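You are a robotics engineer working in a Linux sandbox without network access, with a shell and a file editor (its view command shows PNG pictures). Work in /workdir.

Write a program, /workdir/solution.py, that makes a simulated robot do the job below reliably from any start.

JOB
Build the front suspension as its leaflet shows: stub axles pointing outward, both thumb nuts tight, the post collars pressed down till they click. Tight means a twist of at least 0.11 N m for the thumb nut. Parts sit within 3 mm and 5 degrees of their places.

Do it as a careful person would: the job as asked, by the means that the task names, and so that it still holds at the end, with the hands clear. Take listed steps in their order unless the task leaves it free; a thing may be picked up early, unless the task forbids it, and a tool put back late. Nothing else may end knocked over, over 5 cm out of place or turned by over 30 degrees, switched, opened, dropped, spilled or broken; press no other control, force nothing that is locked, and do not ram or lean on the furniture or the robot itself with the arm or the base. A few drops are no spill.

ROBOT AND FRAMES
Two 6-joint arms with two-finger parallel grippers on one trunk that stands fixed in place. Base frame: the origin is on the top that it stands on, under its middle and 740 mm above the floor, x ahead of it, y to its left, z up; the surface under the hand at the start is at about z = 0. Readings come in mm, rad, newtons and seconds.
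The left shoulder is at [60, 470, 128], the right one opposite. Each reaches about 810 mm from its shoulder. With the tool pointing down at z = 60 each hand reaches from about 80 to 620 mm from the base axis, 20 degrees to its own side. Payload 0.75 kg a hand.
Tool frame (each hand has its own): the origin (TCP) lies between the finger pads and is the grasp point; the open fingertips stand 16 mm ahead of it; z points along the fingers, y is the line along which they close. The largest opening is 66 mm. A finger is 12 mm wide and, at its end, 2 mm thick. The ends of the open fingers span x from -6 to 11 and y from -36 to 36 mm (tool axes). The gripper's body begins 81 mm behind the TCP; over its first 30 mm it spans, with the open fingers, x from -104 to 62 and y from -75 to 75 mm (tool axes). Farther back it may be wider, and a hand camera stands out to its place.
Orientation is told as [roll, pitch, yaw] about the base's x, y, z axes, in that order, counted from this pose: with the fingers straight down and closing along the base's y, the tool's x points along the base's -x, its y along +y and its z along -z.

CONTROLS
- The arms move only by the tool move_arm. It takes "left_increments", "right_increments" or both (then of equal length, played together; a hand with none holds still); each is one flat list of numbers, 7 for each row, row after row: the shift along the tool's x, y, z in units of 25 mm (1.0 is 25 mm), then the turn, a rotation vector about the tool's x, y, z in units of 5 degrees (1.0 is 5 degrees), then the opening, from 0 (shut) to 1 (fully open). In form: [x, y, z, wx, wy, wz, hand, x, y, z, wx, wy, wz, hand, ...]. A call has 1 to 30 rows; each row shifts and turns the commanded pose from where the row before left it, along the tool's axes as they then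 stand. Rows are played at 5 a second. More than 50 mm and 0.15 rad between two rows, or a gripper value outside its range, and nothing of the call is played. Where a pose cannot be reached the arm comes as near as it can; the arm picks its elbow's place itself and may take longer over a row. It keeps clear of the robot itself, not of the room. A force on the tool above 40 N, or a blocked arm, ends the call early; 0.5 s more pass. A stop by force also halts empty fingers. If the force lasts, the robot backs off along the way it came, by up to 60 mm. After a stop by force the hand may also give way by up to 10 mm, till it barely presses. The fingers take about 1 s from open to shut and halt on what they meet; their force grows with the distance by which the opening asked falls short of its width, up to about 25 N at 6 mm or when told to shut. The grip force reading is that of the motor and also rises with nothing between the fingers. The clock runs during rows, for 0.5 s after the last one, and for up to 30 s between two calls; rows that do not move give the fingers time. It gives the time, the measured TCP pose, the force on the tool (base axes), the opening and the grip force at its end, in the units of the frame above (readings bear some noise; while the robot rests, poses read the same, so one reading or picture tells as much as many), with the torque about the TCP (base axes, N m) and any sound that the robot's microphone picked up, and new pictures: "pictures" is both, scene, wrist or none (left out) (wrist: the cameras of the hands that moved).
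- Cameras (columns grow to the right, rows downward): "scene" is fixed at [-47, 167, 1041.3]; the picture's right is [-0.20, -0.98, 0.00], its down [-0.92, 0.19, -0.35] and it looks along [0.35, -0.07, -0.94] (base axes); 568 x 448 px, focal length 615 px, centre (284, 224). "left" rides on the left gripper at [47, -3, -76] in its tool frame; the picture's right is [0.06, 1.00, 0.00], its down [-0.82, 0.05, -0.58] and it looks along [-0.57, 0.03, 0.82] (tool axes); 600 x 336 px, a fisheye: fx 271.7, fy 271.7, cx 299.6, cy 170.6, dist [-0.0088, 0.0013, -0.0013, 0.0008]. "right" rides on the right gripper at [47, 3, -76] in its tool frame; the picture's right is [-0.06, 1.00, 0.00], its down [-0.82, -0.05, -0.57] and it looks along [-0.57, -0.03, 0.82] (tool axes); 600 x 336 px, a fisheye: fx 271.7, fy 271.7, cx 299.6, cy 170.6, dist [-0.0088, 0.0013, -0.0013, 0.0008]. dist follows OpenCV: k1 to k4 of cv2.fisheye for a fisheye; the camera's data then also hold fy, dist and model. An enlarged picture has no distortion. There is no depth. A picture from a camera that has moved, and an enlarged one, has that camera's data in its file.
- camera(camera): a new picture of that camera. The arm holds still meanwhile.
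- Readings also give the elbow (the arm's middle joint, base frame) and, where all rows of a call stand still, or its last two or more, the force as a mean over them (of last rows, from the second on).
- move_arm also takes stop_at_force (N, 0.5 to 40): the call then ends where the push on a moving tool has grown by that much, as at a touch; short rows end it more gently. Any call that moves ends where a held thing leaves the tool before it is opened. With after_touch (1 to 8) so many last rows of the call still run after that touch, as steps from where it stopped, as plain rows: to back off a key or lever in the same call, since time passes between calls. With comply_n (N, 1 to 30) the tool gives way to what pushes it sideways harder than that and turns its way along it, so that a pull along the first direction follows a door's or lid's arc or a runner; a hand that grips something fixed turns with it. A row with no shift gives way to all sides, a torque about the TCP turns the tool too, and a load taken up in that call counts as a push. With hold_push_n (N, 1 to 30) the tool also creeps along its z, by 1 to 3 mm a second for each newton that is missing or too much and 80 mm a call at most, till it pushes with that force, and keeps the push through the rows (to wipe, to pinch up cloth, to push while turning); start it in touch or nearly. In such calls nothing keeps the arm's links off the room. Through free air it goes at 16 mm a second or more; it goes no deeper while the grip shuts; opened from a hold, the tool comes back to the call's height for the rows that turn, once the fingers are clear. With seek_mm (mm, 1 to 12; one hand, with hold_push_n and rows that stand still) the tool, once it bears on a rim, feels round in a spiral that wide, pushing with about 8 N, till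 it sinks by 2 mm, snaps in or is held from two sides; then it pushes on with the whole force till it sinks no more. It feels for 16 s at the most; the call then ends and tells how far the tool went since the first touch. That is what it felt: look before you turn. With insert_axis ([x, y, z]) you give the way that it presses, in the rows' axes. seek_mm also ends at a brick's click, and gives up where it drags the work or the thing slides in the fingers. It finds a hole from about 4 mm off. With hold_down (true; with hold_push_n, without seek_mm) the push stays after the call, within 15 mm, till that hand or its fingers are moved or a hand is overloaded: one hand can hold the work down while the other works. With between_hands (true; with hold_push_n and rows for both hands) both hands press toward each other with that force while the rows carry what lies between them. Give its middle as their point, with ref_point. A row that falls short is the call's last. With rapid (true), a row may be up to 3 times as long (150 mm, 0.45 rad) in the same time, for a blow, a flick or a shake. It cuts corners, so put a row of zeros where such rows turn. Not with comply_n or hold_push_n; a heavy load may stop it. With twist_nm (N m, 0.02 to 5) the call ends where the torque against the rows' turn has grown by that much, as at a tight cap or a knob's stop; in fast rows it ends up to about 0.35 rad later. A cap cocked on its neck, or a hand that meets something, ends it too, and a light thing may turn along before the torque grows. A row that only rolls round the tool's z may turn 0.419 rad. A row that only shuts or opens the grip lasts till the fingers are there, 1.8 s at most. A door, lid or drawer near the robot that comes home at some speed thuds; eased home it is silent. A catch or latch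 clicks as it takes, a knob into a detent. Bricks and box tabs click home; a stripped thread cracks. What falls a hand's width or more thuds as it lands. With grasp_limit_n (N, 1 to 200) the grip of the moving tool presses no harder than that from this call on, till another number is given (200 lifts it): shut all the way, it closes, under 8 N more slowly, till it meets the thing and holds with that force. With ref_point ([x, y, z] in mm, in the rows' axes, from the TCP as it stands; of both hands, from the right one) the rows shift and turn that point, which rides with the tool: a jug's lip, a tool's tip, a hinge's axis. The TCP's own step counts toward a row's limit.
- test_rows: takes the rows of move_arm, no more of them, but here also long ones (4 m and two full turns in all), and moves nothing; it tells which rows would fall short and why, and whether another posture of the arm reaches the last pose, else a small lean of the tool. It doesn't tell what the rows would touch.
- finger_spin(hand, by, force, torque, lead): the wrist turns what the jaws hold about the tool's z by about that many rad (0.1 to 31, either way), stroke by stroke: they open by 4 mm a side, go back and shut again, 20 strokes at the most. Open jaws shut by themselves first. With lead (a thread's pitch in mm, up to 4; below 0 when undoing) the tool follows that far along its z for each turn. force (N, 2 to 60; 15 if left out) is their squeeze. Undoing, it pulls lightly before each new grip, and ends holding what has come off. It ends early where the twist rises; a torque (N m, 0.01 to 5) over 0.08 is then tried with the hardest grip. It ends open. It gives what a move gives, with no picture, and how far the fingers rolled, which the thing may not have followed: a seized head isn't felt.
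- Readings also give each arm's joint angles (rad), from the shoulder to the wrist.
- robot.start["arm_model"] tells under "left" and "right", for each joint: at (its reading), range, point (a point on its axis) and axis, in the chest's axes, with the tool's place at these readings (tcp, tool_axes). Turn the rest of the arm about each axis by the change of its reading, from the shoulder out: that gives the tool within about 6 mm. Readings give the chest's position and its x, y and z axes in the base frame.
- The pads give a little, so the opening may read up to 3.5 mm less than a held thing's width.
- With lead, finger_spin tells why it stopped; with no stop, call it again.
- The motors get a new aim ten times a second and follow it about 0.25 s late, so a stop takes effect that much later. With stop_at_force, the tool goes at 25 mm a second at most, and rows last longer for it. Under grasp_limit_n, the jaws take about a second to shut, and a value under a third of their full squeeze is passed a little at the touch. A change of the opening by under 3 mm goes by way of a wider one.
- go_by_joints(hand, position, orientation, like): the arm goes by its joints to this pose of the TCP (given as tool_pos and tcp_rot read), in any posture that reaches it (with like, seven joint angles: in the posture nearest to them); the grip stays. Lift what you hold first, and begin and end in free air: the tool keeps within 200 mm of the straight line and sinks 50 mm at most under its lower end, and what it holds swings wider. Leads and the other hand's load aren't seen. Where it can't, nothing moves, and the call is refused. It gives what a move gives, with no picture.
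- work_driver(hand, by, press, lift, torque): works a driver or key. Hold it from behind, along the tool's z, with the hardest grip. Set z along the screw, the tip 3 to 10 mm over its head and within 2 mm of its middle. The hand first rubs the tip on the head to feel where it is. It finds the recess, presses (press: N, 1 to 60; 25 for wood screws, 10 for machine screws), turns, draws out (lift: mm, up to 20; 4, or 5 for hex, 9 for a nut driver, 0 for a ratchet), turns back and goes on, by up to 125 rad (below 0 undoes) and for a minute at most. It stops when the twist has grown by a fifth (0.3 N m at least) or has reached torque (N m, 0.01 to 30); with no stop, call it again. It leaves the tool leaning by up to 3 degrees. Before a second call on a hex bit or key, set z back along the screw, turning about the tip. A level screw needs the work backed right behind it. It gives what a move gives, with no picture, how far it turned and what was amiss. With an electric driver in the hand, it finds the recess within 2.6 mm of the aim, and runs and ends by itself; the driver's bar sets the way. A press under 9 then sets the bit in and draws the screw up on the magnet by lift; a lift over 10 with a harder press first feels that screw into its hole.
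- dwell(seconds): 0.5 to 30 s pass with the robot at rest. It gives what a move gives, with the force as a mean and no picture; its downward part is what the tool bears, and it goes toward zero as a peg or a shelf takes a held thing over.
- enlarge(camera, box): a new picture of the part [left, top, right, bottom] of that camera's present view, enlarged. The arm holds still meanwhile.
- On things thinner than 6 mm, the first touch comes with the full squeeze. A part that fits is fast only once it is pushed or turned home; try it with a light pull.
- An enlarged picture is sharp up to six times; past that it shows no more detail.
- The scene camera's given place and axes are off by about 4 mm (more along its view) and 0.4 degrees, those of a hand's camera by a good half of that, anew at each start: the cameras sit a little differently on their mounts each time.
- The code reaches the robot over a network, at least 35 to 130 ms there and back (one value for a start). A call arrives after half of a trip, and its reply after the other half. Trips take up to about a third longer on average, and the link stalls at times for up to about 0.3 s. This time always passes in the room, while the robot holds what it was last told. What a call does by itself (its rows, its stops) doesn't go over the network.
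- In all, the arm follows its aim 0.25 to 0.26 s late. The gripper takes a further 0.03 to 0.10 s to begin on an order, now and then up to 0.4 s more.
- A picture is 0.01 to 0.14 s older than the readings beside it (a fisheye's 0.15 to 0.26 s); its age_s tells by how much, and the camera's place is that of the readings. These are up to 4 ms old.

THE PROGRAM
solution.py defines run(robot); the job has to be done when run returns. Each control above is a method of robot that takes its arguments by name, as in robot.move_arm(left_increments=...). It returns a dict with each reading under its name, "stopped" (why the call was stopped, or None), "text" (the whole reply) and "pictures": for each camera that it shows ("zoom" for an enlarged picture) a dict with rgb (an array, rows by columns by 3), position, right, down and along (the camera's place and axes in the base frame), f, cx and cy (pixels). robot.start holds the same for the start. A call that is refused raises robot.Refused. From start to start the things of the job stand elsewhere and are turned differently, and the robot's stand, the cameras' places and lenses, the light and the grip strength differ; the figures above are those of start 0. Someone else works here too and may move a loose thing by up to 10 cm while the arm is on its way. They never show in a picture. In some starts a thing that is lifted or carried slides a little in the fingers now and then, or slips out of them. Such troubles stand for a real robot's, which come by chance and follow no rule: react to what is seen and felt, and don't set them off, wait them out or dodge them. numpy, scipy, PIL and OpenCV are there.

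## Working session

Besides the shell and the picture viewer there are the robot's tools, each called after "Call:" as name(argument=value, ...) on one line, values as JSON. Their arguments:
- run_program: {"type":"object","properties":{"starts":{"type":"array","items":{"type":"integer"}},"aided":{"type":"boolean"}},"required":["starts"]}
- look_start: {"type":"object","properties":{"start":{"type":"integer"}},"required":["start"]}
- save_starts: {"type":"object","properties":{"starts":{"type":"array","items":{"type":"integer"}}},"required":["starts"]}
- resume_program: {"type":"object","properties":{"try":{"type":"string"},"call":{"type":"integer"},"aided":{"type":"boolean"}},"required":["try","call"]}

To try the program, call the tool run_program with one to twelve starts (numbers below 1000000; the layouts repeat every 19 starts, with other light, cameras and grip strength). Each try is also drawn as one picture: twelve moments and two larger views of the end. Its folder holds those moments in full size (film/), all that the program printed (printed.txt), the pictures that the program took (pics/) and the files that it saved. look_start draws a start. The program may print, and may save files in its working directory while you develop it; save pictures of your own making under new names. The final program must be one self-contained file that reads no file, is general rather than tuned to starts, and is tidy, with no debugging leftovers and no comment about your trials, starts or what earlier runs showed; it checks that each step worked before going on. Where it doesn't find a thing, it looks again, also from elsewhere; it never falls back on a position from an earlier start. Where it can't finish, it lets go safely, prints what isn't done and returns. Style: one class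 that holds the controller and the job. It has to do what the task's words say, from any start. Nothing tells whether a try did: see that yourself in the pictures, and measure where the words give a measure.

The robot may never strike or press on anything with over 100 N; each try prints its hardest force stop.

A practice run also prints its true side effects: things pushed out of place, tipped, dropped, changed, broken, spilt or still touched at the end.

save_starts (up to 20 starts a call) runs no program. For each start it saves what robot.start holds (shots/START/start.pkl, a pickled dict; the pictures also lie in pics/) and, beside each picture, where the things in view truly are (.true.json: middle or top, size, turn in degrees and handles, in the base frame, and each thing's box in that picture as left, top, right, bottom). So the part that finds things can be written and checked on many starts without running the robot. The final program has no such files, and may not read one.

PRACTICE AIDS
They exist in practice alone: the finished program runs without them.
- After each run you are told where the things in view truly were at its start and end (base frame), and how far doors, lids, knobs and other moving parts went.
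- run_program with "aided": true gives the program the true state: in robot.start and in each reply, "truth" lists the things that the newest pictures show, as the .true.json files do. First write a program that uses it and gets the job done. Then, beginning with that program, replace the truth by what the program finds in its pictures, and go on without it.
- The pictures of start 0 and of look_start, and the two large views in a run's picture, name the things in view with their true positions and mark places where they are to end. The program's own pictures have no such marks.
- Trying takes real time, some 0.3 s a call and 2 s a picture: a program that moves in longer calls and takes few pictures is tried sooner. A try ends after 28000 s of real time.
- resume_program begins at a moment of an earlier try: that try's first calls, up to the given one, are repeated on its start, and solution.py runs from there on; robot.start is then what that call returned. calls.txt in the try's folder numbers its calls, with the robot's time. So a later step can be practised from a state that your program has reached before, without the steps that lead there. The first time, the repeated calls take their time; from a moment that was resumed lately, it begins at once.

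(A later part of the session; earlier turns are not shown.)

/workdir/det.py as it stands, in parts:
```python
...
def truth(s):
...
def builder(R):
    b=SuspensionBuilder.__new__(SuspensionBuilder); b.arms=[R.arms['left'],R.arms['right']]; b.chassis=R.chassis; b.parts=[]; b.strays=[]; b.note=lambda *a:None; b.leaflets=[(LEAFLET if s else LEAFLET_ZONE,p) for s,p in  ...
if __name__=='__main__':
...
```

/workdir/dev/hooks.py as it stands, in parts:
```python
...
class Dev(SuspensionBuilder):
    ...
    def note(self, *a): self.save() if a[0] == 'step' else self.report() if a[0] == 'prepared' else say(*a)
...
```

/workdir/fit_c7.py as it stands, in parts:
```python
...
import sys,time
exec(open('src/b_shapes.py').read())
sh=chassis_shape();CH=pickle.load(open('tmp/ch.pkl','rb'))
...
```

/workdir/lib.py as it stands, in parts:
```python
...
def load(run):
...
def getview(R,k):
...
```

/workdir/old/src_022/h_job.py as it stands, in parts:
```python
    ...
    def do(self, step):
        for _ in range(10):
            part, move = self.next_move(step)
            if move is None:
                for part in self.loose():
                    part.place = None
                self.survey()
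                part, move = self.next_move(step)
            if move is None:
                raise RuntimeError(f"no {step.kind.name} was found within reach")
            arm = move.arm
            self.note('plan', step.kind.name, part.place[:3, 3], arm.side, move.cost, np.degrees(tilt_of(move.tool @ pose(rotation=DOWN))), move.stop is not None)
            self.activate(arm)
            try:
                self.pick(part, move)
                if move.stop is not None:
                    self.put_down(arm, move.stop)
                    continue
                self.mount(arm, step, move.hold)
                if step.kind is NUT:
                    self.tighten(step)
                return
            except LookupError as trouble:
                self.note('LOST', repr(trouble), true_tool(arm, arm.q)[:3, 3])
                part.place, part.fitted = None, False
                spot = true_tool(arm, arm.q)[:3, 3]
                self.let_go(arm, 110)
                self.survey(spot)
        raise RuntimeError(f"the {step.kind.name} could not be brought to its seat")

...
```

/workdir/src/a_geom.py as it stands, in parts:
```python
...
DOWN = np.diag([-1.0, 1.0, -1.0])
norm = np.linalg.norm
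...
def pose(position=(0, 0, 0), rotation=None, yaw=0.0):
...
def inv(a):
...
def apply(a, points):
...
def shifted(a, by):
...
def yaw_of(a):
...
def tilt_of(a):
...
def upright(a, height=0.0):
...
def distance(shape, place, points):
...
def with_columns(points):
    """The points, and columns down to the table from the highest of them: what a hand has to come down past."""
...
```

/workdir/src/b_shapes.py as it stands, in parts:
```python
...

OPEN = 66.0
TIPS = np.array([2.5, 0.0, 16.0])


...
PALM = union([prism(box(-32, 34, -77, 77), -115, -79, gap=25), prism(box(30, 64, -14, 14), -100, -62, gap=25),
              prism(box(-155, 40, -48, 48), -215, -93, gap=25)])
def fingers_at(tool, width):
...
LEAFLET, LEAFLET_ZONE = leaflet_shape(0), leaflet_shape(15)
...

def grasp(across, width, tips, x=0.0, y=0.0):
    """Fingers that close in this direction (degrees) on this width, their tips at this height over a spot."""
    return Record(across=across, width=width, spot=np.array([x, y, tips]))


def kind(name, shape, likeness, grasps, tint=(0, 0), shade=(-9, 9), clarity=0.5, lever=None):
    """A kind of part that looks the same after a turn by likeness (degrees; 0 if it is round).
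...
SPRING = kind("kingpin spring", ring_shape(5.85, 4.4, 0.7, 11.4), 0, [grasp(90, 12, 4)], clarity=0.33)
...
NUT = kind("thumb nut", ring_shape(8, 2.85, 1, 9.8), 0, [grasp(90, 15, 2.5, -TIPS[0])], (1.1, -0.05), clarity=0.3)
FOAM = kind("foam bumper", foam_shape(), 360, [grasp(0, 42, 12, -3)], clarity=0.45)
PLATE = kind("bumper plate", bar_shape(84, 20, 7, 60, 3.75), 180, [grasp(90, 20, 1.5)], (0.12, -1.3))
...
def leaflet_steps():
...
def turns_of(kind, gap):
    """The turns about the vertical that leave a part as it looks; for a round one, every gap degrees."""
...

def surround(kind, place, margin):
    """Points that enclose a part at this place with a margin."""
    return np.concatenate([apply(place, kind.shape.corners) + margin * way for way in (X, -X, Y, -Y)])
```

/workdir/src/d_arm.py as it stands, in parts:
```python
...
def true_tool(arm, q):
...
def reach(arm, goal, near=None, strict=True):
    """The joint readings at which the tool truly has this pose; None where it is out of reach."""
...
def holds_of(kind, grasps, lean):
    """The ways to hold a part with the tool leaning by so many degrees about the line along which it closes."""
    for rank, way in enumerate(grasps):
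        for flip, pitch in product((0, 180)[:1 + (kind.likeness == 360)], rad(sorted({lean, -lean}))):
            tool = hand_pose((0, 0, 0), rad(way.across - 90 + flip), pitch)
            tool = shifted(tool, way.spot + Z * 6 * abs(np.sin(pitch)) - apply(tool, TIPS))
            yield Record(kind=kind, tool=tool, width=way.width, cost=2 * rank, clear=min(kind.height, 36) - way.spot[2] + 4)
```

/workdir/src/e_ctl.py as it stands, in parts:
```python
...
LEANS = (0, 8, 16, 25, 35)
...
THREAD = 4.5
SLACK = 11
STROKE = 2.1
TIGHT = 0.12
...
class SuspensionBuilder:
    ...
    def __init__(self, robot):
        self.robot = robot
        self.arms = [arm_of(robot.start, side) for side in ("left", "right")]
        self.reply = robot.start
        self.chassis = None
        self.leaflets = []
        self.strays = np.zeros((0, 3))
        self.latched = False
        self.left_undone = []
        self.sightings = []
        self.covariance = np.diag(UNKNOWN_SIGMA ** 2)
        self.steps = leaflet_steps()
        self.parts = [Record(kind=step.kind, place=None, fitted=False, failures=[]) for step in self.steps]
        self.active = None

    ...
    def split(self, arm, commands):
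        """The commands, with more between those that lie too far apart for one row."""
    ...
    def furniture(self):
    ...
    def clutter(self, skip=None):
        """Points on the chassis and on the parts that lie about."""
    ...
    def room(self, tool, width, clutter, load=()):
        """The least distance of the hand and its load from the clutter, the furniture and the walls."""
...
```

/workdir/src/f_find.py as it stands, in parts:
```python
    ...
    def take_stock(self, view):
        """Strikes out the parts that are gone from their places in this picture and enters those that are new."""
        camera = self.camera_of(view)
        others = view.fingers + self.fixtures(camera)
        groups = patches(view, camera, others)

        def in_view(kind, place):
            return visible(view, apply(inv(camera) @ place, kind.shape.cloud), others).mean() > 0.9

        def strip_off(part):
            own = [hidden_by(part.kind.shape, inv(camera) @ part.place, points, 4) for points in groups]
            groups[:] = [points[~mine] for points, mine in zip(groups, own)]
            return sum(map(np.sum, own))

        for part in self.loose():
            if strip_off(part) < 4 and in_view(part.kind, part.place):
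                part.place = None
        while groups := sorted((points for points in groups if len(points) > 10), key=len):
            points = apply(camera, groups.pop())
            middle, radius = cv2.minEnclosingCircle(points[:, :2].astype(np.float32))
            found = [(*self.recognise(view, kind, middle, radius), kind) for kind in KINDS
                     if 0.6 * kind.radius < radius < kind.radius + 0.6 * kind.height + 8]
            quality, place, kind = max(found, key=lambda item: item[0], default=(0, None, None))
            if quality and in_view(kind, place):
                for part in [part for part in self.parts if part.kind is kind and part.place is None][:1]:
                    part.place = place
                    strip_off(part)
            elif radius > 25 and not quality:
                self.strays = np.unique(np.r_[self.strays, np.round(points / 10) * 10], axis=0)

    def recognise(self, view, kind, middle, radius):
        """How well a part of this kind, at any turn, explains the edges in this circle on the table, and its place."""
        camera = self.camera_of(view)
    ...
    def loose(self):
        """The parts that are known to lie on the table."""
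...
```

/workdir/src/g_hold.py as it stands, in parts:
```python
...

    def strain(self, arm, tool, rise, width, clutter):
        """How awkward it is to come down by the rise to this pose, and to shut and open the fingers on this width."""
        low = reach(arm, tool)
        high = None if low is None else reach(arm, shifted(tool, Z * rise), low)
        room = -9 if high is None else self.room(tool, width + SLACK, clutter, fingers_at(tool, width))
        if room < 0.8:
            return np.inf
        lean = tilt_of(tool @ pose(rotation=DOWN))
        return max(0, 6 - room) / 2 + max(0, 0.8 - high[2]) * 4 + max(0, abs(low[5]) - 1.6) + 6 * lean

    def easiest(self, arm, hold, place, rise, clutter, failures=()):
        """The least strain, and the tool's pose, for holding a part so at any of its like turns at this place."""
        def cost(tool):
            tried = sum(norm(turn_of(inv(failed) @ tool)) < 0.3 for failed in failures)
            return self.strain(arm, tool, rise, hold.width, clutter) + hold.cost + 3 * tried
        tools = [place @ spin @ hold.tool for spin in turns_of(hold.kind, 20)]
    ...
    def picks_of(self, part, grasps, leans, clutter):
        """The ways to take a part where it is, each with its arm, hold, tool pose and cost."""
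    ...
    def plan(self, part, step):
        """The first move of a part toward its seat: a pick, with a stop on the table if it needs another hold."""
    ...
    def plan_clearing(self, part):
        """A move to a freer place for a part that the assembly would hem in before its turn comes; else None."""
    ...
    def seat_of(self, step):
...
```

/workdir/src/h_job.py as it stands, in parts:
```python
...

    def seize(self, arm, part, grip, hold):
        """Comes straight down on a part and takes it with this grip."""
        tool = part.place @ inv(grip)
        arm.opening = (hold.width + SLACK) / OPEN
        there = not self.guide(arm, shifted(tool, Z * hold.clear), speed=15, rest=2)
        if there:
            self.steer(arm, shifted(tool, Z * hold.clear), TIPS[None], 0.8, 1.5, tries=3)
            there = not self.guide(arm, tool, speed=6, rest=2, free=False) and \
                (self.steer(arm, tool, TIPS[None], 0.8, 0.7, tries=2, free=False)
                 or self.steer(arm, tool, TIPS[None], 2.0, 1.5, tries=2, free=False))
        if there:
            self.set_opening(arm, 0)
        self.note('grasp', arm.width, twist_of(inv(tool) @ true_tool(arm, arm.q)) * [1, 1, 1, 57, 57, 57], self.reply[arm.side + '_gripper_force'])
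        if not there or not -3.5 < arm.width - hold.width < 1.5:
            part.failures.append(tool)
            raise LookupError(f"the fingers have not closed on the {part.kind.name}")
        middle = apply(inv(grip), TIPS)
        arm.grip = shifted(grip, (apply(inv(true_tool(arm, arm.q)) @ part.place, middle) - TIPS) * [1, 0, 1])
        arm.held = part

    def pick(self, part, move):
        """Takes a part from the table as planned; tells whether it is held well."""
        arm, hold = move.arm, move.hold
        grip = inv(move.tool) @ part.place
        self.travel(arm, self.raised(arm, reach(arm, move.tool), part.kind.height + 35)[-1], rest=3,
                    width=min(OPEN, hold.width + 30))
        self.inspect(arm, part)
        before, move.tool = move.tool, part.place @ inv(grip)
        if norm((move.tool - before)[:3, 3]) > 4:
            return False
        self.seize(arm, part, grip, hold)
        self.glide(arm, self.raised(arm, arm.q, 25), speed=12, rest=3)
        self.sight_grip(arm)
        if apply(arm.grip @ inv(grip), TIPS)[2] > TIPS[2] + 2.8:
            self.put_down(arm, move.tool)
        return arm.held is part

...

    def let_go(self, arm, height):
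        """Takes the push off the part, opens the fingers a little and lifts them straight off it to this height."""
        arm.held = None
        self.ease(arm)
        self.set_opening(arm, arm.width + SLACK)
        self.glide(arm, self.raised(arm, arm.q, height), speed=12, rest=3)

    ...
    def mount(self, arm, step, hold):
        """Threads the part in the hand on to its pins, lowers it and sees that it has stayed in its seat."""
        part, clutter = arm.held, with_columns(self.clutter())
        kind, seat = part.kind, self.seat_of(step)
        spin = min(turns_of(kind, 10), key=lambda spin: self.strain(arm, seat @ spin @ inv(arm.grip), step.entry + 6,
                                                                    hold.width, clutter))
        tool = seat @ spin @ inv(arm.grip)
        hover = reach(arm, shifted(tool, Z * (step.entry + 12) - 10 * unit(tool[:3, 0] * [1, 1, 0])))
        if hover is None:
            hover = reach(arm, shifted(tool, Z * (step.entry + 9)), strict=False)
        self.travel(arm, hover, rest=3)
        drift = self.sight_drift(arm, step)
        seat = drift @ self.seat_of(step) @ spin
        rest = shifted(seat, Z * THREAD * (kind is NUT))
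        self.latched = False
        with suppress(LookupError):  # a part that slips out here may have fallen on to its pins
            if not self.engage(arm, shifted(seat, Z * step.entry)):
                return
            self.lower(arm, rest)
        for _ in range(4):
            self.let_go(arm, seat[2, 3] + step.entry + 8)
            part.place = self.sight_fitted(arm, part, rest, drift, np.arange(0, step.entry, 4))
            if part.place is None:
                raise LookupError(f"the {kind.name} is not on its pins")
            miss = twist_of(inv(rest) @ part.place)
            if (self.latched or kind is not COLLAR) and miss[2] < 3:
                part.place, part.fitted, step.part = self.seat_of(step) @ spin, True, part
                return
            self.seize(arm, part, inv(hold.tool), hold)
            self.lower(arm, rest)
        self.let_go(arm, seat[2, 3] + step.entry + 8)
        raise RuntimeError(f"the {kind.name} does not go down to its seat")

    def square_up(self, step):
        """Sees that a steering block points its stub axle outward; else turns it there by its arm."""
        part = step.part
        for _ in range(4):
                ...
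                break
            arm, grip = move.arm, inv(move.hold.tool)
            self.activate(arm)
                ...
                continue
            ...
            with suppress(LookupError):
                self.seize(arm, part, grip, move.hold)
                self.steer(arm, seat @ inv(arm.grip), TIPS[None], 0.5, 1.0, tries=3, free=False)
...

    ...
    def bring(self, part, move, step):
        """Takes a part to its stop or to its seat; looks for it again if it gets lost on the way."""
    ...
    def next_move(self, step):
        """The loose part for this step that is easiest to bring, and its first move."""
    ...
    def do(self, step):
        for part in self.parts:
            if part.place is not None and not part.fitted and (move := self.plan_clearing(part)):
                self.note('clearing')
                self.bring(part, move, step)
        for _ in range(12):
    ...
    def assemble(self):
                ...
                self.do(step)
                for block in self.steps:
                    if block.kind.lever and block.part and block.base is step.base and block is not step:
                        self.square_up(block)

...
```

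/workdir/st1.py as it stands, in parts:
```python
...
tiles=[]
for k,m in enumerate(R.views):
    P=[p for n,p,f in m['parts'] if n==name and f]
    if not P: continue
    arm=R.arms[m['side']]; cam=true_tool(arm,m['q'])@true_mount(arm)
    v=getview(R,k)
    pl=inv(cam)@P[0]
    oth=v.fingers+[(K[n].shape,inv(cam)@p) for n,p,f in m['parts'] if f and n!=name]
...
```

```bash
cd /workdir && python - <<'E'
def sub(f,a,b,n=1):
    s=open(f).read(); assert s.count(a)>=1,(f,a); open(f,'w').write(s.replace(a,b,n))
f='src/h_job.py'
sub(f,'''    def seize(self, arm, part, grip, hold):
        """Comes straight down on a part and takes it with this grip."""
        tool = part.place @ inv(grip)''','''    def seize(self, arm, part, hold):
        """Comes straight down on a part and takes it with this hold."""
        tool = part.place @ hold.tool''')
sub(f,'''        middle = apply(inv(grip), TIPS)
        arm.grip = shifted(grip, (apply(inv(true_tool(arm, arm.q)) @ part.place, middle) - TIPS) * [1, 0, 1])''','''        arm.grip = shifted(inv(hold.tool), (apply(inv(true_tool(arm, arm.q)) @ tool, TIPS) - TIPS) * [1, 0, 1])''')
sub(f,'''        grip = inv(move.tool) @ part.place
''','''        part.place = move.tool @ inv(hold.tool)
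''')
sub(f,'''move.tool, part.place @ inv(grip)''','''move.tool, part.place @ hold.tool''')
sub(f,'self.seize(arm, part, grip, hold)','self.seize(arm, part, hold)')
sub(f,'apply(arm.grip @ inv(grip), TIPS)','apply(arm.grip @ hold.tool, TIPS)')
sub(f,'self.seize(arm, part, inv(hold.tool), hold)','self.seize(arm, part, hold)')
sub(f,'arm, grip = move.arm, inv(move.hold.tool)','arm = move.arm')
sub(f,'self.seize(arm, part, grip, move.hold)','self.seize(arm, part, move.hold)')
sub('det.py','b.strays=[]','b.strays=np.zeros((0,3)); b.active=None')
E
ls runs/013*/places.pkl | wc -l; ls -d runs/013* runs/012* | tr '\n' ' '
cat > plan1.py <<'E'
from det import *
def fmt(m): return '%s%.0f/%.0f'%(m.arm.side[0].upper(),np.degrees(tilt_of(m.tool@pose(rotation=DOWN))),m.cost)
def nm(k): return k.name.split()[-2][:2]+k.name.split()[-1][:2]
for run in sys.argv[1:]:
    R=load(run); b=builder(R); b.steps=leaflet_steps(); b.parts=[Record(kind=s.kind,place=None,fitted=False,failures=[]) for s in b.steps]
    if os.path.exists(run+'/places.pkl'): P=pickle.load(open(run+'/places.pkl','rb'))
    else: P=[p['place'] for p in pickle.load(open(sorted(glob.glob(run+'/st/*'),key=lambda f:int(f.split('/')[-1][:-4]))[0],'rb'))['parts']]
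    for p,pl in zip(b.parts,P): p.place=pl
    t1=time.time(); out=[]
    for s in b.steps:
        for p in b.loose():
            if m:=b.plan_clearing(p):
                out.append('[%s %s %d,%d>%d,%d]'%(nm(p.kind),fmt(m),*p.place[:2,3],*m.stop[:2,3])); p.place=upright(m.stop@inv(m.hold.tool))
        p,m=b.next_move(s); w=nm(s.kind)+':'
        for it in range(3):
            if m is None: w+='NONE'; break
            w+=fmt(m)
            if m.stop is None:
                c=b.easiest(m.arm,m.hold,b.seat_of(s),s.entry+6,with_columns(b.clutter(p)))[0]
                if c>0.5: w+='(%.1f)'%c
                break
            p.place=upright(m.stop@inv(m.hold.tool)); m=b.plan(p,s); w+='>'
        out.append(w)
        if p is None: p=[p for p in b.parts if p.kind is s.kind and not p.fitted][0]
        p.place=b.seat_of(s); p.fitted=True; s.part=p
        for k in b.steps:
            if k.kind.lever and k.part and k.base is s.base and k is not s:
                m=min(b.picks_of(k.part,[k.kind.lever],LEANS[:4],with_columns(b.clutter(k.part))),key=lambda m:m.cost); out.append('t'+fmt(m))
    print(run[-2:],'plan %.0f s'%(time.time()-t1),R.chassis[:2,3],' '.join(out),flush=True)
E
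export OMP_NUM_THREADS=1; (python plan1.py runs/022_start{38,39,42,45,46} > tmp/p1.txt 2>&1 &  python plan1.py runs/022_start{49,50,52,55,56} > tmp/p2.txt 2>&1; wait); cat tmp/p1.txt tmp/p2.txt
```

```text
11
runs/012_start0 runs/012_start5 runs/013_start20 runs/013_start22 runs/013_start23 runs/013_start26 runs/013_start27 runs/013_start30 runs/013_start31 runs/013_start32 runs/013_start33 runs/013_start35 runs/013_start36 runs/013_start37 38 plan 50 s [370.83 116.42] [crbr R0/0 387,0>372,-140] ribl:L16/2(3.6) ribl:L0/0(1.9) lowi:L0/1 lowi:R0/0>L0/0 stbl:L0/1(1.4) stbl:L0/1(0.7) kisp:L0/0(1.7) tL0/1 kisp:L8/2(2.6) tL0/1 upwi:L0/0(2.0) tL25/5 upwi:L0/0(2.0) tL0/inf crbr:R0/0>L0/0 thnu:L0/0(1.5) thnu:L0/0(1.5) fobu:NONE bupl:R8/1>L0/0(1.9) poco:L0/0(1.8) poco:L0/0(1.8)
39 plan 44 s [370.24   7.77] ribl:NONE ribl:R0/0(2.1) lowi:L0/1 lowi:R0/0(0.6) stbl:L0/0(0.7) stbl:R0/0(0.7) kisp:L0/1(1.7) tL0/1 kisp:L0/0>R0/0(1.7) tR0/1 upwi:L0/0(2.0) tL0/inf upwi:R0/0(2.3) tL0/inf crbr:R8/1(1.3) thnu:L0/0(1.6) thnu:R0/0(2.2) fobu:NONE bupl:R0/0(1.9) poco:L0/0(1.8) poco:L0/0(1.9)
42 plan 53 s [316.48  65.2 ] ribl:L0/0(1.9) ribl:L0/0(1.9) lowi:L0/1 lowi:L35/4>L0/0 stbl:L0/0(0.7) stbl:R0/0(1.6) kisp:L16/2(3.3) tL0/1 kisp:R0/0(1.7) tL0/1 upwi:L0/0(2.0) tL25/5 upwi:R8/1(3.5) tL0/inf crbr:R16/2(1.7) thnu:L0/0(1.5) thnu:L0/0(1.5) fobu:NONE bupl:R0/0(2.9) poco:L0/0(1.8) poco:L0/0(1.8)
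45 plan 72 s [365.81   9.89] [stbl R0/0 370,-72>357,-165] [bupl L0/0 393,129>408,177] ribl:L0/0(1.9) ribl:R0/0(2.0) lowi:NONE lowi:R0/0(1.0) stbl:R0/0>L0/1(0.7) stbl:R0/0(0.7) kisp:L8/1(2.6) tL0/1 kisp:L16/2(3.9) tR0/1 upwi:L0/0(2.0) tL25/6 upwi:R0/0(2.1) tL0/inf crbr:R8/2(1.1) thnu:L8/1(2.3) thnu:L8/1(2.5) fobu:NONE bupl:L0/0(1.9) poco:R8/1(2.6) poco:L0/0(1.8)
46 plan 58 s [267.37  10.23] [stbl L0/0 293,104>294,117] [crbr R0/1 256,-88>212,-120] ribl:L0/0(1.9) ribl:R0/0(1.9) lowi:NONE lowi:R25/3>L0/0 stbl:L0/0(0.7) stbl:R0/0(0.7) kisp:L0/0(1.7) tL0/1 kisp:R0/0(1.7) tR0/1 upwi:R0/1(2.0) tL25/5 upwi:L0/0(2.5) tR25/5 crbr:R0/0 thnu:R8/1(2.5) thnu:R0/0(1.5) fobu:NONE bupl:R0/0(1.9) poco:L0/0(1.8) poco:L0/0(1.8)
49 plan 40 s [312.02 164.  ] [bupl L0/0 375,88>192,0] ribl:L0/0(1.9) ribl:L0/0(1.9) lowi:L0/1 lowi:R0/0>L0/0 stbl:L8/1(2.4) stbl:L0/1(0.7) kisp:L0/0(1.7) tL0/1 kisp:R16/2(3.2) tL0/1 upwi:L0/0(2.0) tL25/5 upwi:R0/0>L0/0(2.0) tL25/5 crbr:L0/1 thnu:L0/0(1.5) thnu:L0/0(1.5) fobu:NONE bupl:L0/0(1.9) poco:L0/0(1.8) poco:L0/0(1.8)
50 plan 46 s [318.55  60.13] ribl:L0/0(1.9) ribl:R8/2(3.3) lowi:L25/3>L0/0 lowi:R8/1(2.1) stbl:R0/0>L0/0(0.7) stbl:R0/1(0.7) kisp:L0/0(1.7) tL0/1 kisp:R8/1(2.6) tR0/1 upwi:L0/0(2.0) tL25/5 upwi:R0/0(3.8) tL0/inf crbr:NONE thnu:L0/0(1.5) thnu:L0/0(1.5) fobu:NONE bupl:R0/0(2.9) poco:L8/1(2.7) poco:L0/0(1.8)
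52 plan 92 s [420.13  57.41] ribl:L0/0(1.9) ribl:L0/0(3.0) lowi:NONE lowi:L0/0(2.2) stbl:L0/0(1.4) stbl:R0/0(1.9) kisp:NONE tL0/1 kisp:R0/0(2.8) tR8/3 upwi:R0/1>L0/0(2.0) tL0/inf upwi:L0/1(3.1) tL0/inf crbr:L0/0(0.6) thnu:L0/0(1.5) thnu:L8/1(2.3) fobu:NONE bupl:R16/2(3.5) poco:L0/0(1.8) poco:L0/0(1.8)
55 plan 91 s [361.75  13.19] ribl:L16/2(3.6) ribl:R0/0(2.0) lowi:L0/0 lowi:R8/2(1.1) stbl:L16/2(2.9) stbl:R0/0(0.7) kisp:NONE tL0/1 kisp:R8/1(2.6) tR0/1 upwi:R0/0>L0/0(2.0) tL25/6 upwi:L0/0(3.6) tL0/inf crbr:R8/1(1.2) thnu:R16/2(2.9) thnu:R0/0(2.1) fobu:NONE bupl:R0/0(1.9) poco:L0/0(1.8) poco:R0/0(1.8)
56 plan 55 s [271.07   7.63] [upwi R0/1 302,-102>292,-185] ribl:R0/0(1.9) ribl:L8/1(2.7) lowi:NONE lowi:R16/2(2.0) stbl:L0/1(0.7) stbl:L8/1(1.9) kisp:L0/0(1.7) tL0/1 kisp:R0/0(1.7) tR0/1 upwi:L0/0(2.0) tL25/5 upwi:R0/1(2.0) tR25/5 crbr:R0/0 thnu:R0/0(1.8) thnu:L0/0(1.5) fobu:NONE bupl:R0/1(1.9) poco:L0/0(1.8) poco:L0/0(1.8)
```

```bash
cd /workdir && cat > plan2.py <<'E'
from det import *
run=sys.argv[1]; n=int(sys.argv[2])
R=load(run); b=builder(R); b.steps=leaflet_steps(); b.parts=[Record(kind=s.kind,place=None,fitted=False,failures=[]) for s in b.steps]
P=[p['place'] for p in pickle.load(open(sorted(glob.glob(run+'/st/*'),key=lambda f:int(f.split('/')[-1][:-4]))[0],'rb'))['parts']]
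for p,pl in zip(b.parts,P): p.place=pl
for s,p in zip(b.steps[:n],b.parts): p.place=b.seat_of(s); p.fitted=True; s.part=p
s=b.steps[n]
for p in b.loose():
    if p.kind is s.kind:
        cl=with_columns(b.clutter(p)); print(p.place[:3,3],len(cl))
        for m in b.picks_of(p,p.kind.grasps,(0,8),cl):
            print(m.arm.side,m.cost,b.easiest(m.arm,m.hold,b.seat_of(s),s.entry+6,cl)[0],[round(b.room(b.seat_of(s)@m.hold.tool,m.hold.width+k,cl),1) for k in (0,3,5,7,11)])
        orig=b.easiest
        def e(*a,**k):
            r=orig(*a,**k); L.append((a[0].side,tuple(a[2][:2,3].round()),r[0])); return r
        L=[]; b.easiest=e; print(b.plan(p,s)); b.easiest=orig; print(len(L),[l for l in L[-40:]])
E
export OMP_NUM_THREADS=1; python plan2.py runs/022_start39 0 | cut -c1-1500; python plan2.py runs/022_start39 13 | cut -c1-300
```

```text
[168.26  19.91   0.  ] 8086
left inf 1.8884656506477793 [np.float64(4.0), np.float64(4.0), np.float64(4.0), np.float64(4.0), np.float64(2.2)]
left inf 3.0 [np.float64(4.0), np.float64(4.0), np.float64(4.0), np.float64(4.0), np.float64(4.0)]
right inf inf [np.float64(4.0), np.float64(4.0), np.float64(4.0), np.float64(4.0), np.float64(2.2)]
right inf inf [np.float64(4.0), np.float64(4.0), np.float64(4.0), np.float64(4.0), np.float64(4.0)]
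left inf 2.7132604173717056 [np.float64(3.7), np.float64(3.7), np.float64(3.7), np.float64(3.7), np.float64(2.2)]
left inf 3.229821499100988 [np.float64(3.9), np.float64(3.9), np.float64(3.9), np.float64(3.9), np.float64(2.2)]
left inf 4.000458273588899 [np.float64(3.7), np.float64(3.7), np.float64(3.7), np.float64(3.7), np.float64(3.7)]
left inf 4.577723821474649 [np.float64(4.3), np.float64(5.8), np.float64(5.9), np.float64(5.9), np.float64(5.6)]
right inf inf [np.float64(3.7), np.float64(3.7), np.float64(3.7), np.float64(3.7), np.float64(2.2)]
right inf inf [np.float64(3.9), np.float64(3.9), np.float64(3.9), np.float64(3.9), np.float64(2.2)]
right inf 4.799563433797072 [np.float64(3.7), np.float64(3.7), np.float64(3.7), np.float64(3.7), np.float64(3.7)]
right inf 5.451480256053338 [np.float64(4.3), np.float64(5.8), np.float64(5.9), np.float64(5.9), np.float64(5.6)]
None
46 [('left', (np.float64(168.0), np.float64(20.0)), inf), ('left', (np.float64(370.0), np.float64(32.0)), np.float64(2.7132604173717056)), ('left', (np.float64(168.0), np.float64(20.0)), inf), ('left', (np.float64(370.0), np.float64(32.0)), np.float64(3.229821499100988)), ('left', (np.float64(168.0), np.float64(20.0)), inf), ('left', (np.float64(168.0), np.float64(20.0)), inf), ('right', (np.float64(168.0), np.float64(20.0)), inf), ('right', (np.float64(370.0), np.float64(32.0)), inf), ('right', (np.float64(168.0), np.float64(20.0)), inf), ('right', (np.float64(370.0), np.float64(32.0)), inf), ('right', (np.float64(168.0), np.float64(20.0)), inf), ('right', (np.float64(168.0), np.float64(20.0)), inf), ('left', (np.float64(168.0), np.float64(20.0)), inf), ('left', (np.float64(370.0), np.float64(32.0)), np.float64(3.5523786318579504)), ('left', (np.float64(168.0), np.float64(20.0)), inf), ('left', (np.float64(370.0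), np.float64(32.0)), np.float64(3.949744944475653)), ('left', (np.float64(168.0), np.float64(20.0)), inf), ('left', (np.float64(168.0), np.float64(20.0)), inf), ('right', (np.float64(168.0), np.float64(20.0)), inf), ('right', (np.float64(370.0), np.float64(32.0)), np.float64(4.271174513981487)), ('right', (np.float64(168.0), np.float64(20.0)), inf), ('right', (np.float64(370.0), np.float64(32.0)), np.float64(4.464026640999069)), ('right', (np.float64(168.0), np.float64(20.0)), inf), ('right', (np.float64(168.0), np.float64(20.0)), inf), ('left', (np.float64(168.0), n
[168.42  19.62   0.  ] 8085
left inf 1.8884656506477793 [np.float64(4.0), np.float64(4.0), np.float64(4.0), np.float64(4.0), np.float64(2.2)]
left inf 3.0 [np.float64(4.0), np.float64(4.0), np.float64(4.0), np.float64(4.0), np.float64(4.0)]
right inf inf [np.float64(4.0), np.float64(4.0), np.float64(4.0), np.float64(4.0), np.float64(2.2)]
right inf inf [np.float64(4.0), np.float64(4.0), np.float64(4.0), np.float64(4.0), np.float64(4.0)]
left inf 2.7132604173717056 [np.float64(3.7), np.float64(3.7), np.float64(3.7), np.float64(3.7), np.float64(2.2)]
left inf 3.229821499100988 [np.float64(3.9), np.float64(3.9), np.float64(3.9), np.float64(3.9), np.float64(2.2)]
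left inf 4.000458273588899 [np.float64(3.7), np.float64(3.7), np.float64(3.7), np.float64(3.7), np.float64(3.7)]
left inf 4.577723821474649 [np.float64(4.3), np.float64(5.8), np.float64(5.9), np.float64(5.9), np.float64(5.6)]
right inf inf [np.float64(3.7), np.float64(3.7), np.float64(3.7), np.float64(3.7), np.float64(2.2)]
right inf inf [np.float64(3.9), np.float64(3.9), np.float64(3.9), np.float64(3.9), np.float64(2.2)]
right inf 4.799563433797072 [np.float64(3.7), np.float64(3.7), np.float64(3.7), np.float64(3.7), np.float64(3.7)]
right inf 5.451480256053338 [np.float64(4.3), np.float64(5.8), np.float64(5.9), np.float64(5.9), np.float64(5.6)]
None
46 [('left', (np.float64(168.0), np.float64(20.0)), inf), ('left', (np.float64(370.0), np.float64(32.0)), np.float64(2.7132604173717056)), ('left', (np.float64(168.0), np.float64(20.0)), inf), ('left', (np.float64(370.0), np.float64(32.0)), np.float64(3.229821499100988)), ('left', (np.float64(168.0), np.float64(20.0)), inf), ('left', (np.float64(168.0), np.float64(20.0)), inf), ('right', (np.float64(168.0), np.float64(20.0)), inf), ('right', (np.float64(370.0), np.float64(32.0)), inf), ('right', (np.float64(168.0), np.float64(20.0)), inf), ('right', (np.float64(370.0), np.float64(32.0)), inf), ('right', (np.float64(168.0), np.float64(20.0)), inf), ('right', (np.float64(168.0), np.float64(20.0)), inf), ('left', (np.float64(168.0), np.float64(20.0)), inf), ('left', (np.float64(370.0), np.float64(32.0)), np.float64(3.5523786318579504)), ('left', (np.float64(168.0), np.float64(20.0)), inf), ('left', (np.float64(370.0), np.float64(32.0)), np.float64(3.949744944475653)), ('left', (np.float64(168.0), np.float64(20.0)), inf), ('left', (np.float64(168.0), np.float64(20.0)), inf), ('right', (np.float64(168.0), np.float64(20.0)), inf),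 ('right', (np.float64(370.0), np.float64(32.0)), np.float64(4.271174513981487)), ('right', (np.float64(168.0), np.float64(20.0)), inf), ('right', (np.float64(370.0), np.float64(32.0)), np.float64(4.464026640999069)), ('right', (np.float64(168.0), np.float64(20.0)), inf), ('right', (np.float64(168.0), np.float64(20.0)), inf), ('left', (np.float64(168.0), n
[536.07 319.07   0.  ] 9816
left 0.0 inf [np.float64(4.1), np.float64(2.7), np.float64(1.8), np.float64(1.2), np.float64(0.0)]
left 0.9718705279450592 inf [np.float64(4.1), np.float64(2.8), np.float64(1.8), np.float64(0.9), np.float64(-0.2)]
right inf inf [np.float64(4.1), np.float64(2.7), np.float64(1.8), np.float64(1.2), np.float64(0.0)]
right inf inf [np.float64(4.1), np.float64(2.8), np.float64(1.8), np.float64(0.9), np.float64(-0.2)]
left 0.8377580409572762 inf [np.float64(3.3), np.float64(1.9), np.float64(1.1), np.float64(0.1), np.float64(-1.5)]
left 0.8377580409572762 inf [np.float64(3.2), np.float64(1.8), np.float64(1.0), np.float64(0.1), np.float64(-1.6)]
left 1.859405703756373 inf [np.float64(3.2), np.float64(1.9), np.float64(1.0), np.float64(0.1), np.float64(-1.6)]
left 1.7291416841572191 inf [np.float64(3.2), np.float64(1.9), np.float64(0.9), np.float64(0.1), np.float64(-1.7)]
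right inf inf [np.float64(3.3), np.float64(1.9), np.float64(1.1), np.float64(0.1), np.float64(-1.5)]
right inf inf [np.float64(3.2), np.float64(1.8), np.float64(1.0), np.float64(0.1), np.float64(-1.6)]
right inf inf [np.float64(3.2), np.float64(1.9), np.float64(1.0), np.float64(0.1), np.float64(-1.6)]
right inf inf [np.float64(3.2), np.float64(1.9), np.float64(0.9), np.float64(0.1), np.float64(-1.7)]
None
56 [('right', (np.float64(536.0), np.float64(319.0)), inf), ('right', (np.float64(308.0), np.float64(8.0)), inf), ('right', (np.float64(536.0), np.float64(319.0)), inf), ('right', (np.float64(308.0), np.float64(8.0)), inf), ('right', (np.float64(536.0), np.float64(319.0)), inf), ('right', (np.float6
```

```bash
cd /workdir && python - <<'E'
def sub(f,a,b,n=1):
    s=open(f).read(); assert s.count(a)>=1,(f,a); open(f,'w').write(s.replace(a,b,n))
f='src/b_shapes.py'
sub(f,'''def grasp(across, width, tips, x=0.0, y=0.0):
    """Fingers that close in this direction (degrees) on this width, their tips at this height over a spot."""
    return Record(across=across, width=width, spot=np.array([x, y, tips]))''','''def grasp(across, width, tips, x=0.0, y=0.0, slack=SLACK):
    """Fingers that close by the slack in this direction (degrees) on this width, their tips so high over a spot."""
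    return Record(across=across, width=width, spot=np.array([x, y, tips]), slack=slack)''')
sub(f,'OPEN = 66.0\n','OPEN = 66.0\nSLACK = 11.0\n')
sub(f,'grasp(0, 42, 12, -3)','grasp(0, 42, 12, -3, slack=6)')
sub(f,'''def surround(kind''','''def overlap(kind, place, part):
    """Whether a part of this kind at this place would take up the same room as that part."""
    return max((distance(a.shape, here, apply(there, b.shape.cloud)) < 1).mean()
               for a, here, b, there in ((kind, place, part.kind, part.place), (part.kind, part.place, kind, place))) > 0.15


def surround(kind''')
sub('src/e_ctl.py','SLACK = 11\n','')
sub('src/e_ctl.py','fitted=False, failures=[])','fitted=False, quality=0.0, failures=[], clear=False)')
sub('src/d_arm.py','''            yield Record(kind=kind, tool=tool, width=way.width, cost=2 * rank, clear=min(kind.height, 36) - way.spot[2] + 4)''','''            yield Record(kind=kind, tool=tool, width=way.width, slack=way.slack, cost=2 * rank,
                         clear=min(kind.height, 36) - way.spot[2] + 4)''')
f='src/f_find.py'
sub(f,'''            if quality and in_view(kind, place):
                for part in [part for part in self.parts if part.kind is kind and part.place is None][:1]:
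                    part.place = place
                    strip_off(part)''','''            if quality and in_view(kind, place):
                rivals = [part for part in self.loose() if overlap(kind, place, part)]
                if any(part.quality > quality for part in rivals):
                    continue
                for part in rivals:
                    part.place = None
                for part in [part for part in self.parts if part.kind is kind and part.place is None][:1]:
                    part.place, part.quality, part.clear = place, quality, False
                    strip_off(part)''')
f='src/g_hold.py'
sub(f,'''    def strain(self, arm, tool, rise, width, clutter):
        """How awkward it is to come down by the rise to this pose, and to shut and open the fingers on this width."""
        low = reach(arm, tool)
        high = None if low is None else reach(arm, shifted(tool, Z * rise), low)
        room = -9 if high is None else self.room(tool, width + SLACK, clutter, fingers_at(tool, width))
        if room < 0.8:
            return np.inf
        lean = tilt_of(tool @ pose(rotation=DOWN))
        return max(0, 6 - room) / 2 + ''','''    def strain(self, arm, hold, tool, rise, clutter):
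        """How awkward it is to come down by the rise to this pose, and to shut and open the fingers there."""
        low = reach(arm, tool)
        high = None if low is None else reach(arm, shifted(tool, Z * rise), low)
        room = -9 if high is None else self.room(tool, hold.width + hold.slack, clutter, fingers_at(tool, hold.width))
        if room < 0.8:
            return np.inf
        lean, margin = tilt_of(tool @ pose(rotation=DOWN)), 2.5 if tool[2, 3] > 38 else 6
        return max(0, margin - room) / 2 + ''')
sub(f,'self.strain(arm, tool, rise, hold.width, clutter)','self.strain(arm, hold, tool, rise, clutter)')
f='src/h_job.py'
sub(f,'(hold.width + SLACK) / OPEN','(hold.width + hold.slack) / OPEN')
sub(f,'def let_go(self, arm, height):','def let_go(self, arm, height, slack=SLACK):')
sub(f,'arm.width + SLACK','arm.width + slack')
sub(f,'''        spin = min(turns_of(kind, 10), key=lambda spin: self.strain(arm, seat @ spin @ inv(arm.grip), step.entry + 6,
                                                                    hold.width, clutter))''','''        spin = min(turns_of(kind, 10), key=lambda spin: self.strain(arm, hold, seat @ spin @ hold.tool, step.entry + 6, clutter))''')
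sub(f,'self.let_go(arm, seat[2, 3] + step.entry + 8)','self.let_go(arm, seat[2, 3] + step.entry + 8, hold.slack + 1)',2)
sub(f,'''            if part.place is not None and not part.fitted and (move := self.plan_clearing(part)):
                self.note('clearing')
                self.bring(part, move, step)''','''            if part.place is not None and not part.fitted and not part.clear:
                move = self.plan_clearing(part)
                part.clear = move is None
                if move:
                    self.note('clearing')
                    self.bring(part, move, step)''')
sub(f,'''                for block in self.steps:
                    if block.kind.lever and block.part and block.base is step.base and block is not step:
                        self.square_up(block)''','''                if step.kind is SPRING:
                    self.square_up(next(other for other in self.steps if other.kind.lever and other.base is step.base))''')
sub('plan1.py','failures=[])','failures=[],quality=0,clear=False)')
sub('plan1.py',"        for p in b.loose():\n            if m:=b.plan_clearing(p):","        for p in b.loose():\n            if p.clear: continue\n            m=b.plan_clearing(p); p.clear=m is None\n            if m:")
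sub('plan1.py',"k is not s:","s.kind is SPRING:")
sub('plan1.py',"""    for p,pl in zip(b.parts,P): p.place=pl
""","""    n=0
    for k,m in enumerate(R.views):
        if m['tag']!='survey' or all(p.place is not None for p in b.parts) or any(f for _,_,f in m['parts']): continue
        b.take_stock(getview(R,k)); n+=1
    T=truth(int(run.split('start')[1])); print(n,'views, missing',[p.kind.name for p in b.parts if p.place is None],'off',[(p.kind.name,p.place[:2,3].round()) for p in b.loose() if not any(t['name']==p.kind.name and norm(apply(p.place,p.kind.middle)[:2]-t['centre'][:2])<20 for t in T)])
""")
sub('plan1.py',"    if os.path.exists(run+'/places.pkl'): P=pickle.load(open(run+'/places.pkl','rb'))\n    else: P=","    #")
E
export OMP_NUM_THREADS=1; (python plan1.py runs/022_start{38,39,42,45,46} > tmp/p1.txt 2>&1 &  python plan1.py runs/022_start{49,50,52,55,56} > tmp/p2.txt 2>&1; wait); cat tmp/p1.txt tmp/p2.txt
```

```text
6 views, missing [] off [('post collar', array([281.,   5.]))]
38 plan 10 s [370.83 116.42] [crbr R0/0 387,0>372,-140] ribl:L16/2(1.8) ribl:L0/0 lowi:L0/1 lowi:R0/0>L0/0 stbl:L0/1(0.7) stbl:L0/1 kisp:L0/0 tL0/0 kisp:L8/2(0.8) tL0/0 upwi:L0/0 upwi:L0/0 crbr:R0/0>L0/0 thnu:L0/0 thnu:L0/0 fobu:L0/1(0.6) bupl:R8/1>L0/0 poco:L0/0 poco:L0/0
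31 views, missing ['riser block'] off [('post collar', array([278.,  91.]))]
39 plan 10 s [370.24   7.77] ribl:L0/0 ribl:NONE lowi:L0/0(0.6) lowi:R0/0(0.6) stbl:L0/0 stbl:R0/0 kisp:L0/1 tL0/0 kisp:L0/0>R0/0 tR0/0 upwi:L0/0 upwi:R0/0(0.5) crbr:R8/1(1.3) thnu:L0/0 thnu:R0/0(0.6) fobu:L0/0(0.6) bupl:R0/0 poco:L0/0 poco:L0/0
9 views, missing [] off [('post collar', array([179., -86.]))]
42 plan 9 s [316.48  65.2 ] ribl:L0/0 ribl:L0/0 lowi:L0/1 lowi:L35/4>L0/0 stbl:L0/0 stbl:R0/0(0.9) kisp:L16/2(1.7) tL0/0 kisp:R0/0 tL0/0 upwi:L0/0 upwi:R8/1(1.7) crbr:R16/2(1.7) thnu:L0/0 thnu:L0/0 fobu:L0/0(0.6) bupl:R0/0(1.1) poco:L0/0 poco:L0/0
11 views, missing ['lower wishbone'] off [('post collar', array([260.,  16.]))]
45 plan 15 s [365.81   9.89] [stbl R0/0 370,-72>357,-165] [bupl L0/0 394,130>412,201] ribl:L0/0 ribl:R0/0 lowi:R0/0>L0/0 lowi:NONE stbl:R0/0>L0/1 stbl:R0/0 kisp:L8/1(0.8) tL0/0 kisp:L0/0>R0/0 tR0/0 upwi:L0/0 upwi:R0/0 crbr:R8/2(1.1) thnu:L8/1(0.8) thnu:L8/1(1.0) fobu:L0/1(0.6) bupl:L0/0 poco:R8/1(0.9) poco:L0/0
7 views, missing ['lower wishbone'] off [('kingpin spring', array([162., -90.])), ('kingpin spring', array([185., 187.]))]
46 plan 10 s [267.37  10.23] [stbl L0/0 293,104>294,117] [crbr R0/1 256,-88>212,-120] ribl:L0/0 ribl:R0/0 lowi:R25/3>L0/0 lowi:NONE stbl:L0/0 stbl:R0/0 kisp:L0/0 tL0/0 kisp:R0/0 tR0/0 upwi:R0/1 upwi:L0/0(0.8) crbr:R0/0 thnu:R8/1(0.9) thnu:R0/0 fobu:L0/0(0.6) bupl:R0/0 poco:L0/0 poco:L0/0
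22 views, missing [] off [('post collar', array([157., 195.]))]
49 plan 9 s [312.02 164.  ] [bupl L0/0 375,88>192,0] ribl:L0/0 ribl:L0/0 lowi:L0/1 lowi:R0/0>L0/0 stbl:L8/1(1.7) stbl:L0/1 kisp:L0/0 tL0/0 kisp:R16/2(1.7) tL0/0 upwi:L0/0 upwi:R0/0>L0/0 crbr:L0/1 thnu:L0/0 thnu:L0/0 fobu:L0/0(0.6) bupl:L0/0 poco:L0/0 poco:L0/0
6 views, missing [] off [('post collar', array([276., 154.]))]
50 plan 11 s [318.55  60.13] ribl:L0/0 ribl:R8/1(1.6) lowi:L25/3>L0/0 lowi:R8/1(1.8) stbl:R0/0>L0/0 stbl:R0/1 kisp:L0/0 tL0/0 kisp:R8/1(0.8) tR0/0 upwi:L0/0 upwi:R0/0(2.0) crbr:NONE thnu:L0/0 thnu:L0/0 fobu:L0/0(0.6) bupl:R0/0(1.1) poco:L8/1(0.9) poco:L0/0
11 views, missing ['kingpin spring'] off [('post collar', array([248., 112.]))]
52 plan 9 s [420.13  57.41] ribl:L0/0 ribl:L0/0(1.2) lowi:L0/0 lowi:R0/0>L8/1(1.2) stbl:L0/0(0.7) stbl:R0/0(1.2) kisp:L0/0 tL0/0 kisp:NONE tR8/1 upwi:R0/1>L0/0 upwi:L0/1(1.4) crbr:L0/0(0.6) thnu:L0/0 thnu:L8/1(0.8) fobu:L0/0(0.6) bupl:R16/2(1.8) poco:L0/0 poco:L0/0
9 views, missing [] off [('post collar', array([244., -84.]))]
55 plan 9 s [361.75  13.19] ribl:L16/2(1.8) ribl:R0/0 lowi:L0/0 lowi:R8/2(0.8) stbl:L16/2(2.3) stbl:R0/0 kisp:L0/0 tL0/0 kisp:R0/0 tR0/0 upwi:R0/0>L0/0 upwi:L0/0(1.9) crbr:R8/1(1.2) thnu:R8/1(2.0) thnu:R0/0(0.5) fobu:L0/0(0.6) bupl:R0/0 poco:L0/0 poco:R0/0
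7 views, missing ['lower wishbone'] off [('foam bumper', array([436., 324.])), ('post collar', array([105., -70.]))]
56 plan 9 s [271.07   7.63] [upwi R0/1 302,-102>292,-185] ribl:R0/0 ribl:L8/1(0.9) lowi:R16/2(1.9) lowi:NONE stbl:L0/1 stbl:L8/1(1.2) kisp:L0/0 tL0/0 kisp:R0/0 tR0/0 upwi:L0/0 upwi:R0/1 crbr:R0/0 thnu:R0/0 thnu:L0/0 fobu:L0/0(0.6) bupl:R0/1 poco:L0/0 poco:L0/0
```

```bash
cd /workdir && sed -i 's/(0,8),cl/(25,35),cl/' plan2.py && sed -i 's/failures=\[\])/failures=[],quality=0,clear=False)/' plan2.py && export OMP_NUM_THREADS=1; python plan2.py runs/022_start50 10 | sed 's/np.float64//g' | cut -c1-1800
```

```text
[ 536.63 -203.02    0.  ] 10028
left inf 2.617993877991495 [(7.0), (8.4), (9.3), (9.9), (9.9)]
left inf 3.225748556418814 [(7.0), (8.3), (9.3), (9.8), (9.8)]
right inf 2.617993877991495 [(7.0), (8.4), (9.3), (9.9), (9.9)]
right inf 3.517739466715596 [(7.0), (8.3), (9.3), (9.8), (9.8)]
left inf 3.665191429188092 [(7.0), (8.3), (9.0), (9.0), (9.0)]
left inf 3.990951269493113 [(7.0), (8.3), (8.9), (8.9), (8.9)]
right inf 3.665191429188092 [(7.0), (8.3), (9.0), (9.0), (9.0)]
right inf 4.36810624285434 [(7.0), (8.3), (8.9), (8.9), (8.9)]
None
28 [('left', ((537.0), (-203.0)), inf), ('left', ((335.0), (60.0)), (0.0)), ('right', ((537.0), (-203.0)), inf), ('right', ((335.0), (60.0)), inf), ('left', ((537.0), (-203.0)), inf), ('left', ((335.0), (60.0)), (0.8377580409572762)), ('left', ((537.0), (-203.0)), inf), ('left', ((335.0), (60.0)), (0.8377580409572762)), ('right', ((537.0), (-203.0)), inf), ('right', ((335.0), (60.0)), inf), ('right', ((537.0), (-203.0)), inf), ('right', ((335.0), (60.0)), (3.266942185922603)), ('left', ((537.0), (-203.0)), inf), ('left', ((335.0), (60.0)), (1.6755160819145556)), ('left', ((537.0), (-203.0)), inf), ('left', ((335.0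), (60.0)), (1.6755160819145556)), ('right', ((537.0), (-203.0)), inf), ('right', ((335.0), (60.0)), (1.704460943987916)), ('right', ((537.0), (-203.0)), inf), ('right', ((335.0), (60.0)), (2.680157579580322)), ('left', ((537.0), (-203.0)), inf), ('left', ((537.0), (-203.0)), inf), ('right', ((537.0), (-203.0)), inf), ('right', ((537.0), (-203.0)), inf), ('left', ((537.0), (-203.0)), inf), ('left', ((537.0), (-203.0)), inf), ('right', ((537.0), (-203.0)), inf), ('right', ((537.0), (-203.0)), inf)]
```

```bash
cd /workdir && cat >> plan2.py <<'E'
p=[p for p in b.loose() if p.kind is s.kind][0]; arm=b.arms[1]; print('yaw',np.degrees(yaw_of(p.place)),[ (sh is LEAFLET,pl[:2,3],np.degrees(yaw_of(pl))) for sh,pl in b.leaflets])
for lean in (0,8,16,25,35,45):
  for h in holds_of(p.kind,p.kind.grasps,lean):
    for sp in turns_of(p.kind,20):
        t=p.place@sp@h.tool; q=reach(arm,t)
        hand=np.concatenate([apply(t,PALM.point)]+[apply(pl,sh.corners) for sh,pl in fingers_at(t,27)])
        D=[distance(sh,pl,hand) for sh,pl in b.furniture()]; k=np.argmin([d.min() for d in D])
        print(lean,q is not None,'room %.1f'%b.room(t,27,cl),k,apply(inv(t),hand[D[k].argmin()]).round(),t[:3,0])
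E
export OMP_NUM_THREADS=1; python plan2.py runs/022_start50 10 | sed 's/np.float64//g' | tail -23| cut -c1-300; head -2 runs/022_start50/log.txt
```

```text
yaw 2.042215713820048 [(True, array([453.64,  61.37]), (-1.2042056406411952)), (True, array([ 444.79, -565.97]), (0.06508868023161053))]
0 True room -23.2 3 [-32.  77. -97.] [-1.   -0.04  0.  ]
0 True room -23.1 3 [ 34. -77. -97.] [1.   0.04 0.  ]
8 True room -22.3 3 [-32.  77. -97.] [-0.99 -0.04 -0.14]
8 True room -23.9 3 [ 34. -77. -97.] [ 0.99  0.04 -0.14]
8 True room -24.1 3 [-32.  77. -97.] [-0.99 -0.04  0.14]
8 True room -22.2 3 [ 34. -77. -97.] [0.99 0.04 0.14]
16 True room -19.5 3 [-24.  77. -79.] [-0.96 -0.03 -0.28]
16 False room -24.8 3 [ 34. -77. -97.] [ 0.96  0.03 -0.28]
16 False room -24.9 3 [-32.  77. -97.] [-0.96 -0.03  0.28]
16 True room -17.4 3 [ 26. -77. -79.] [0.96 0.03 0.28]
25 True room -11.5 3 [-32.  69. -79.] [-0.91 -0.03 -0.42]
25 False room -24.8 3 [   9.  -77. -115.] [ 0.91  0.03 -0.42]
25 False room -24.9 3 [  -7.   77. -115.] [-0.91 -0.03  0.42]
25 True room -9.8 3 [ 34. -69. -79.] [0.91 0.03 0.42]
35 True room 0.7 3 [-32.  69. -79.] [-0.82 -0.03 -0.57]
35 False room -24.7 3 [  9. -77. -79.] [ 0.82  0.03 -0.57]
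35 False room -24.8 3 [ -7.  77. -79.] [-0.82 -0.03  0.57]
35 True room -1.1 3 [ 34. -69. -79.] [0.82 0.03 0.57]
45 True room 5.0 3 [-147.   48.  -93.] [-0.71 -0.03 -0.71]
45 False room -24.7 3 [ -7. -77. -79.] [ 0.71  0.03 -0.71]
45 False room -33.6 3 [  9.  77. -79.] [-0.71 -0.03  0.71]
45 True room -33.6 3 [ 34. -54. -79.] [0.71 0.03 0.71]
  43   9 c17 v7 leaflet 0.65 192.56 [14.51  9.23  0.    0.21  0.01 -1.2 ]
  82  13 c33 v14 leaflet 0.98 210.53 [-3.76  8.89 -0.    0.11  0.04  0.06]
```

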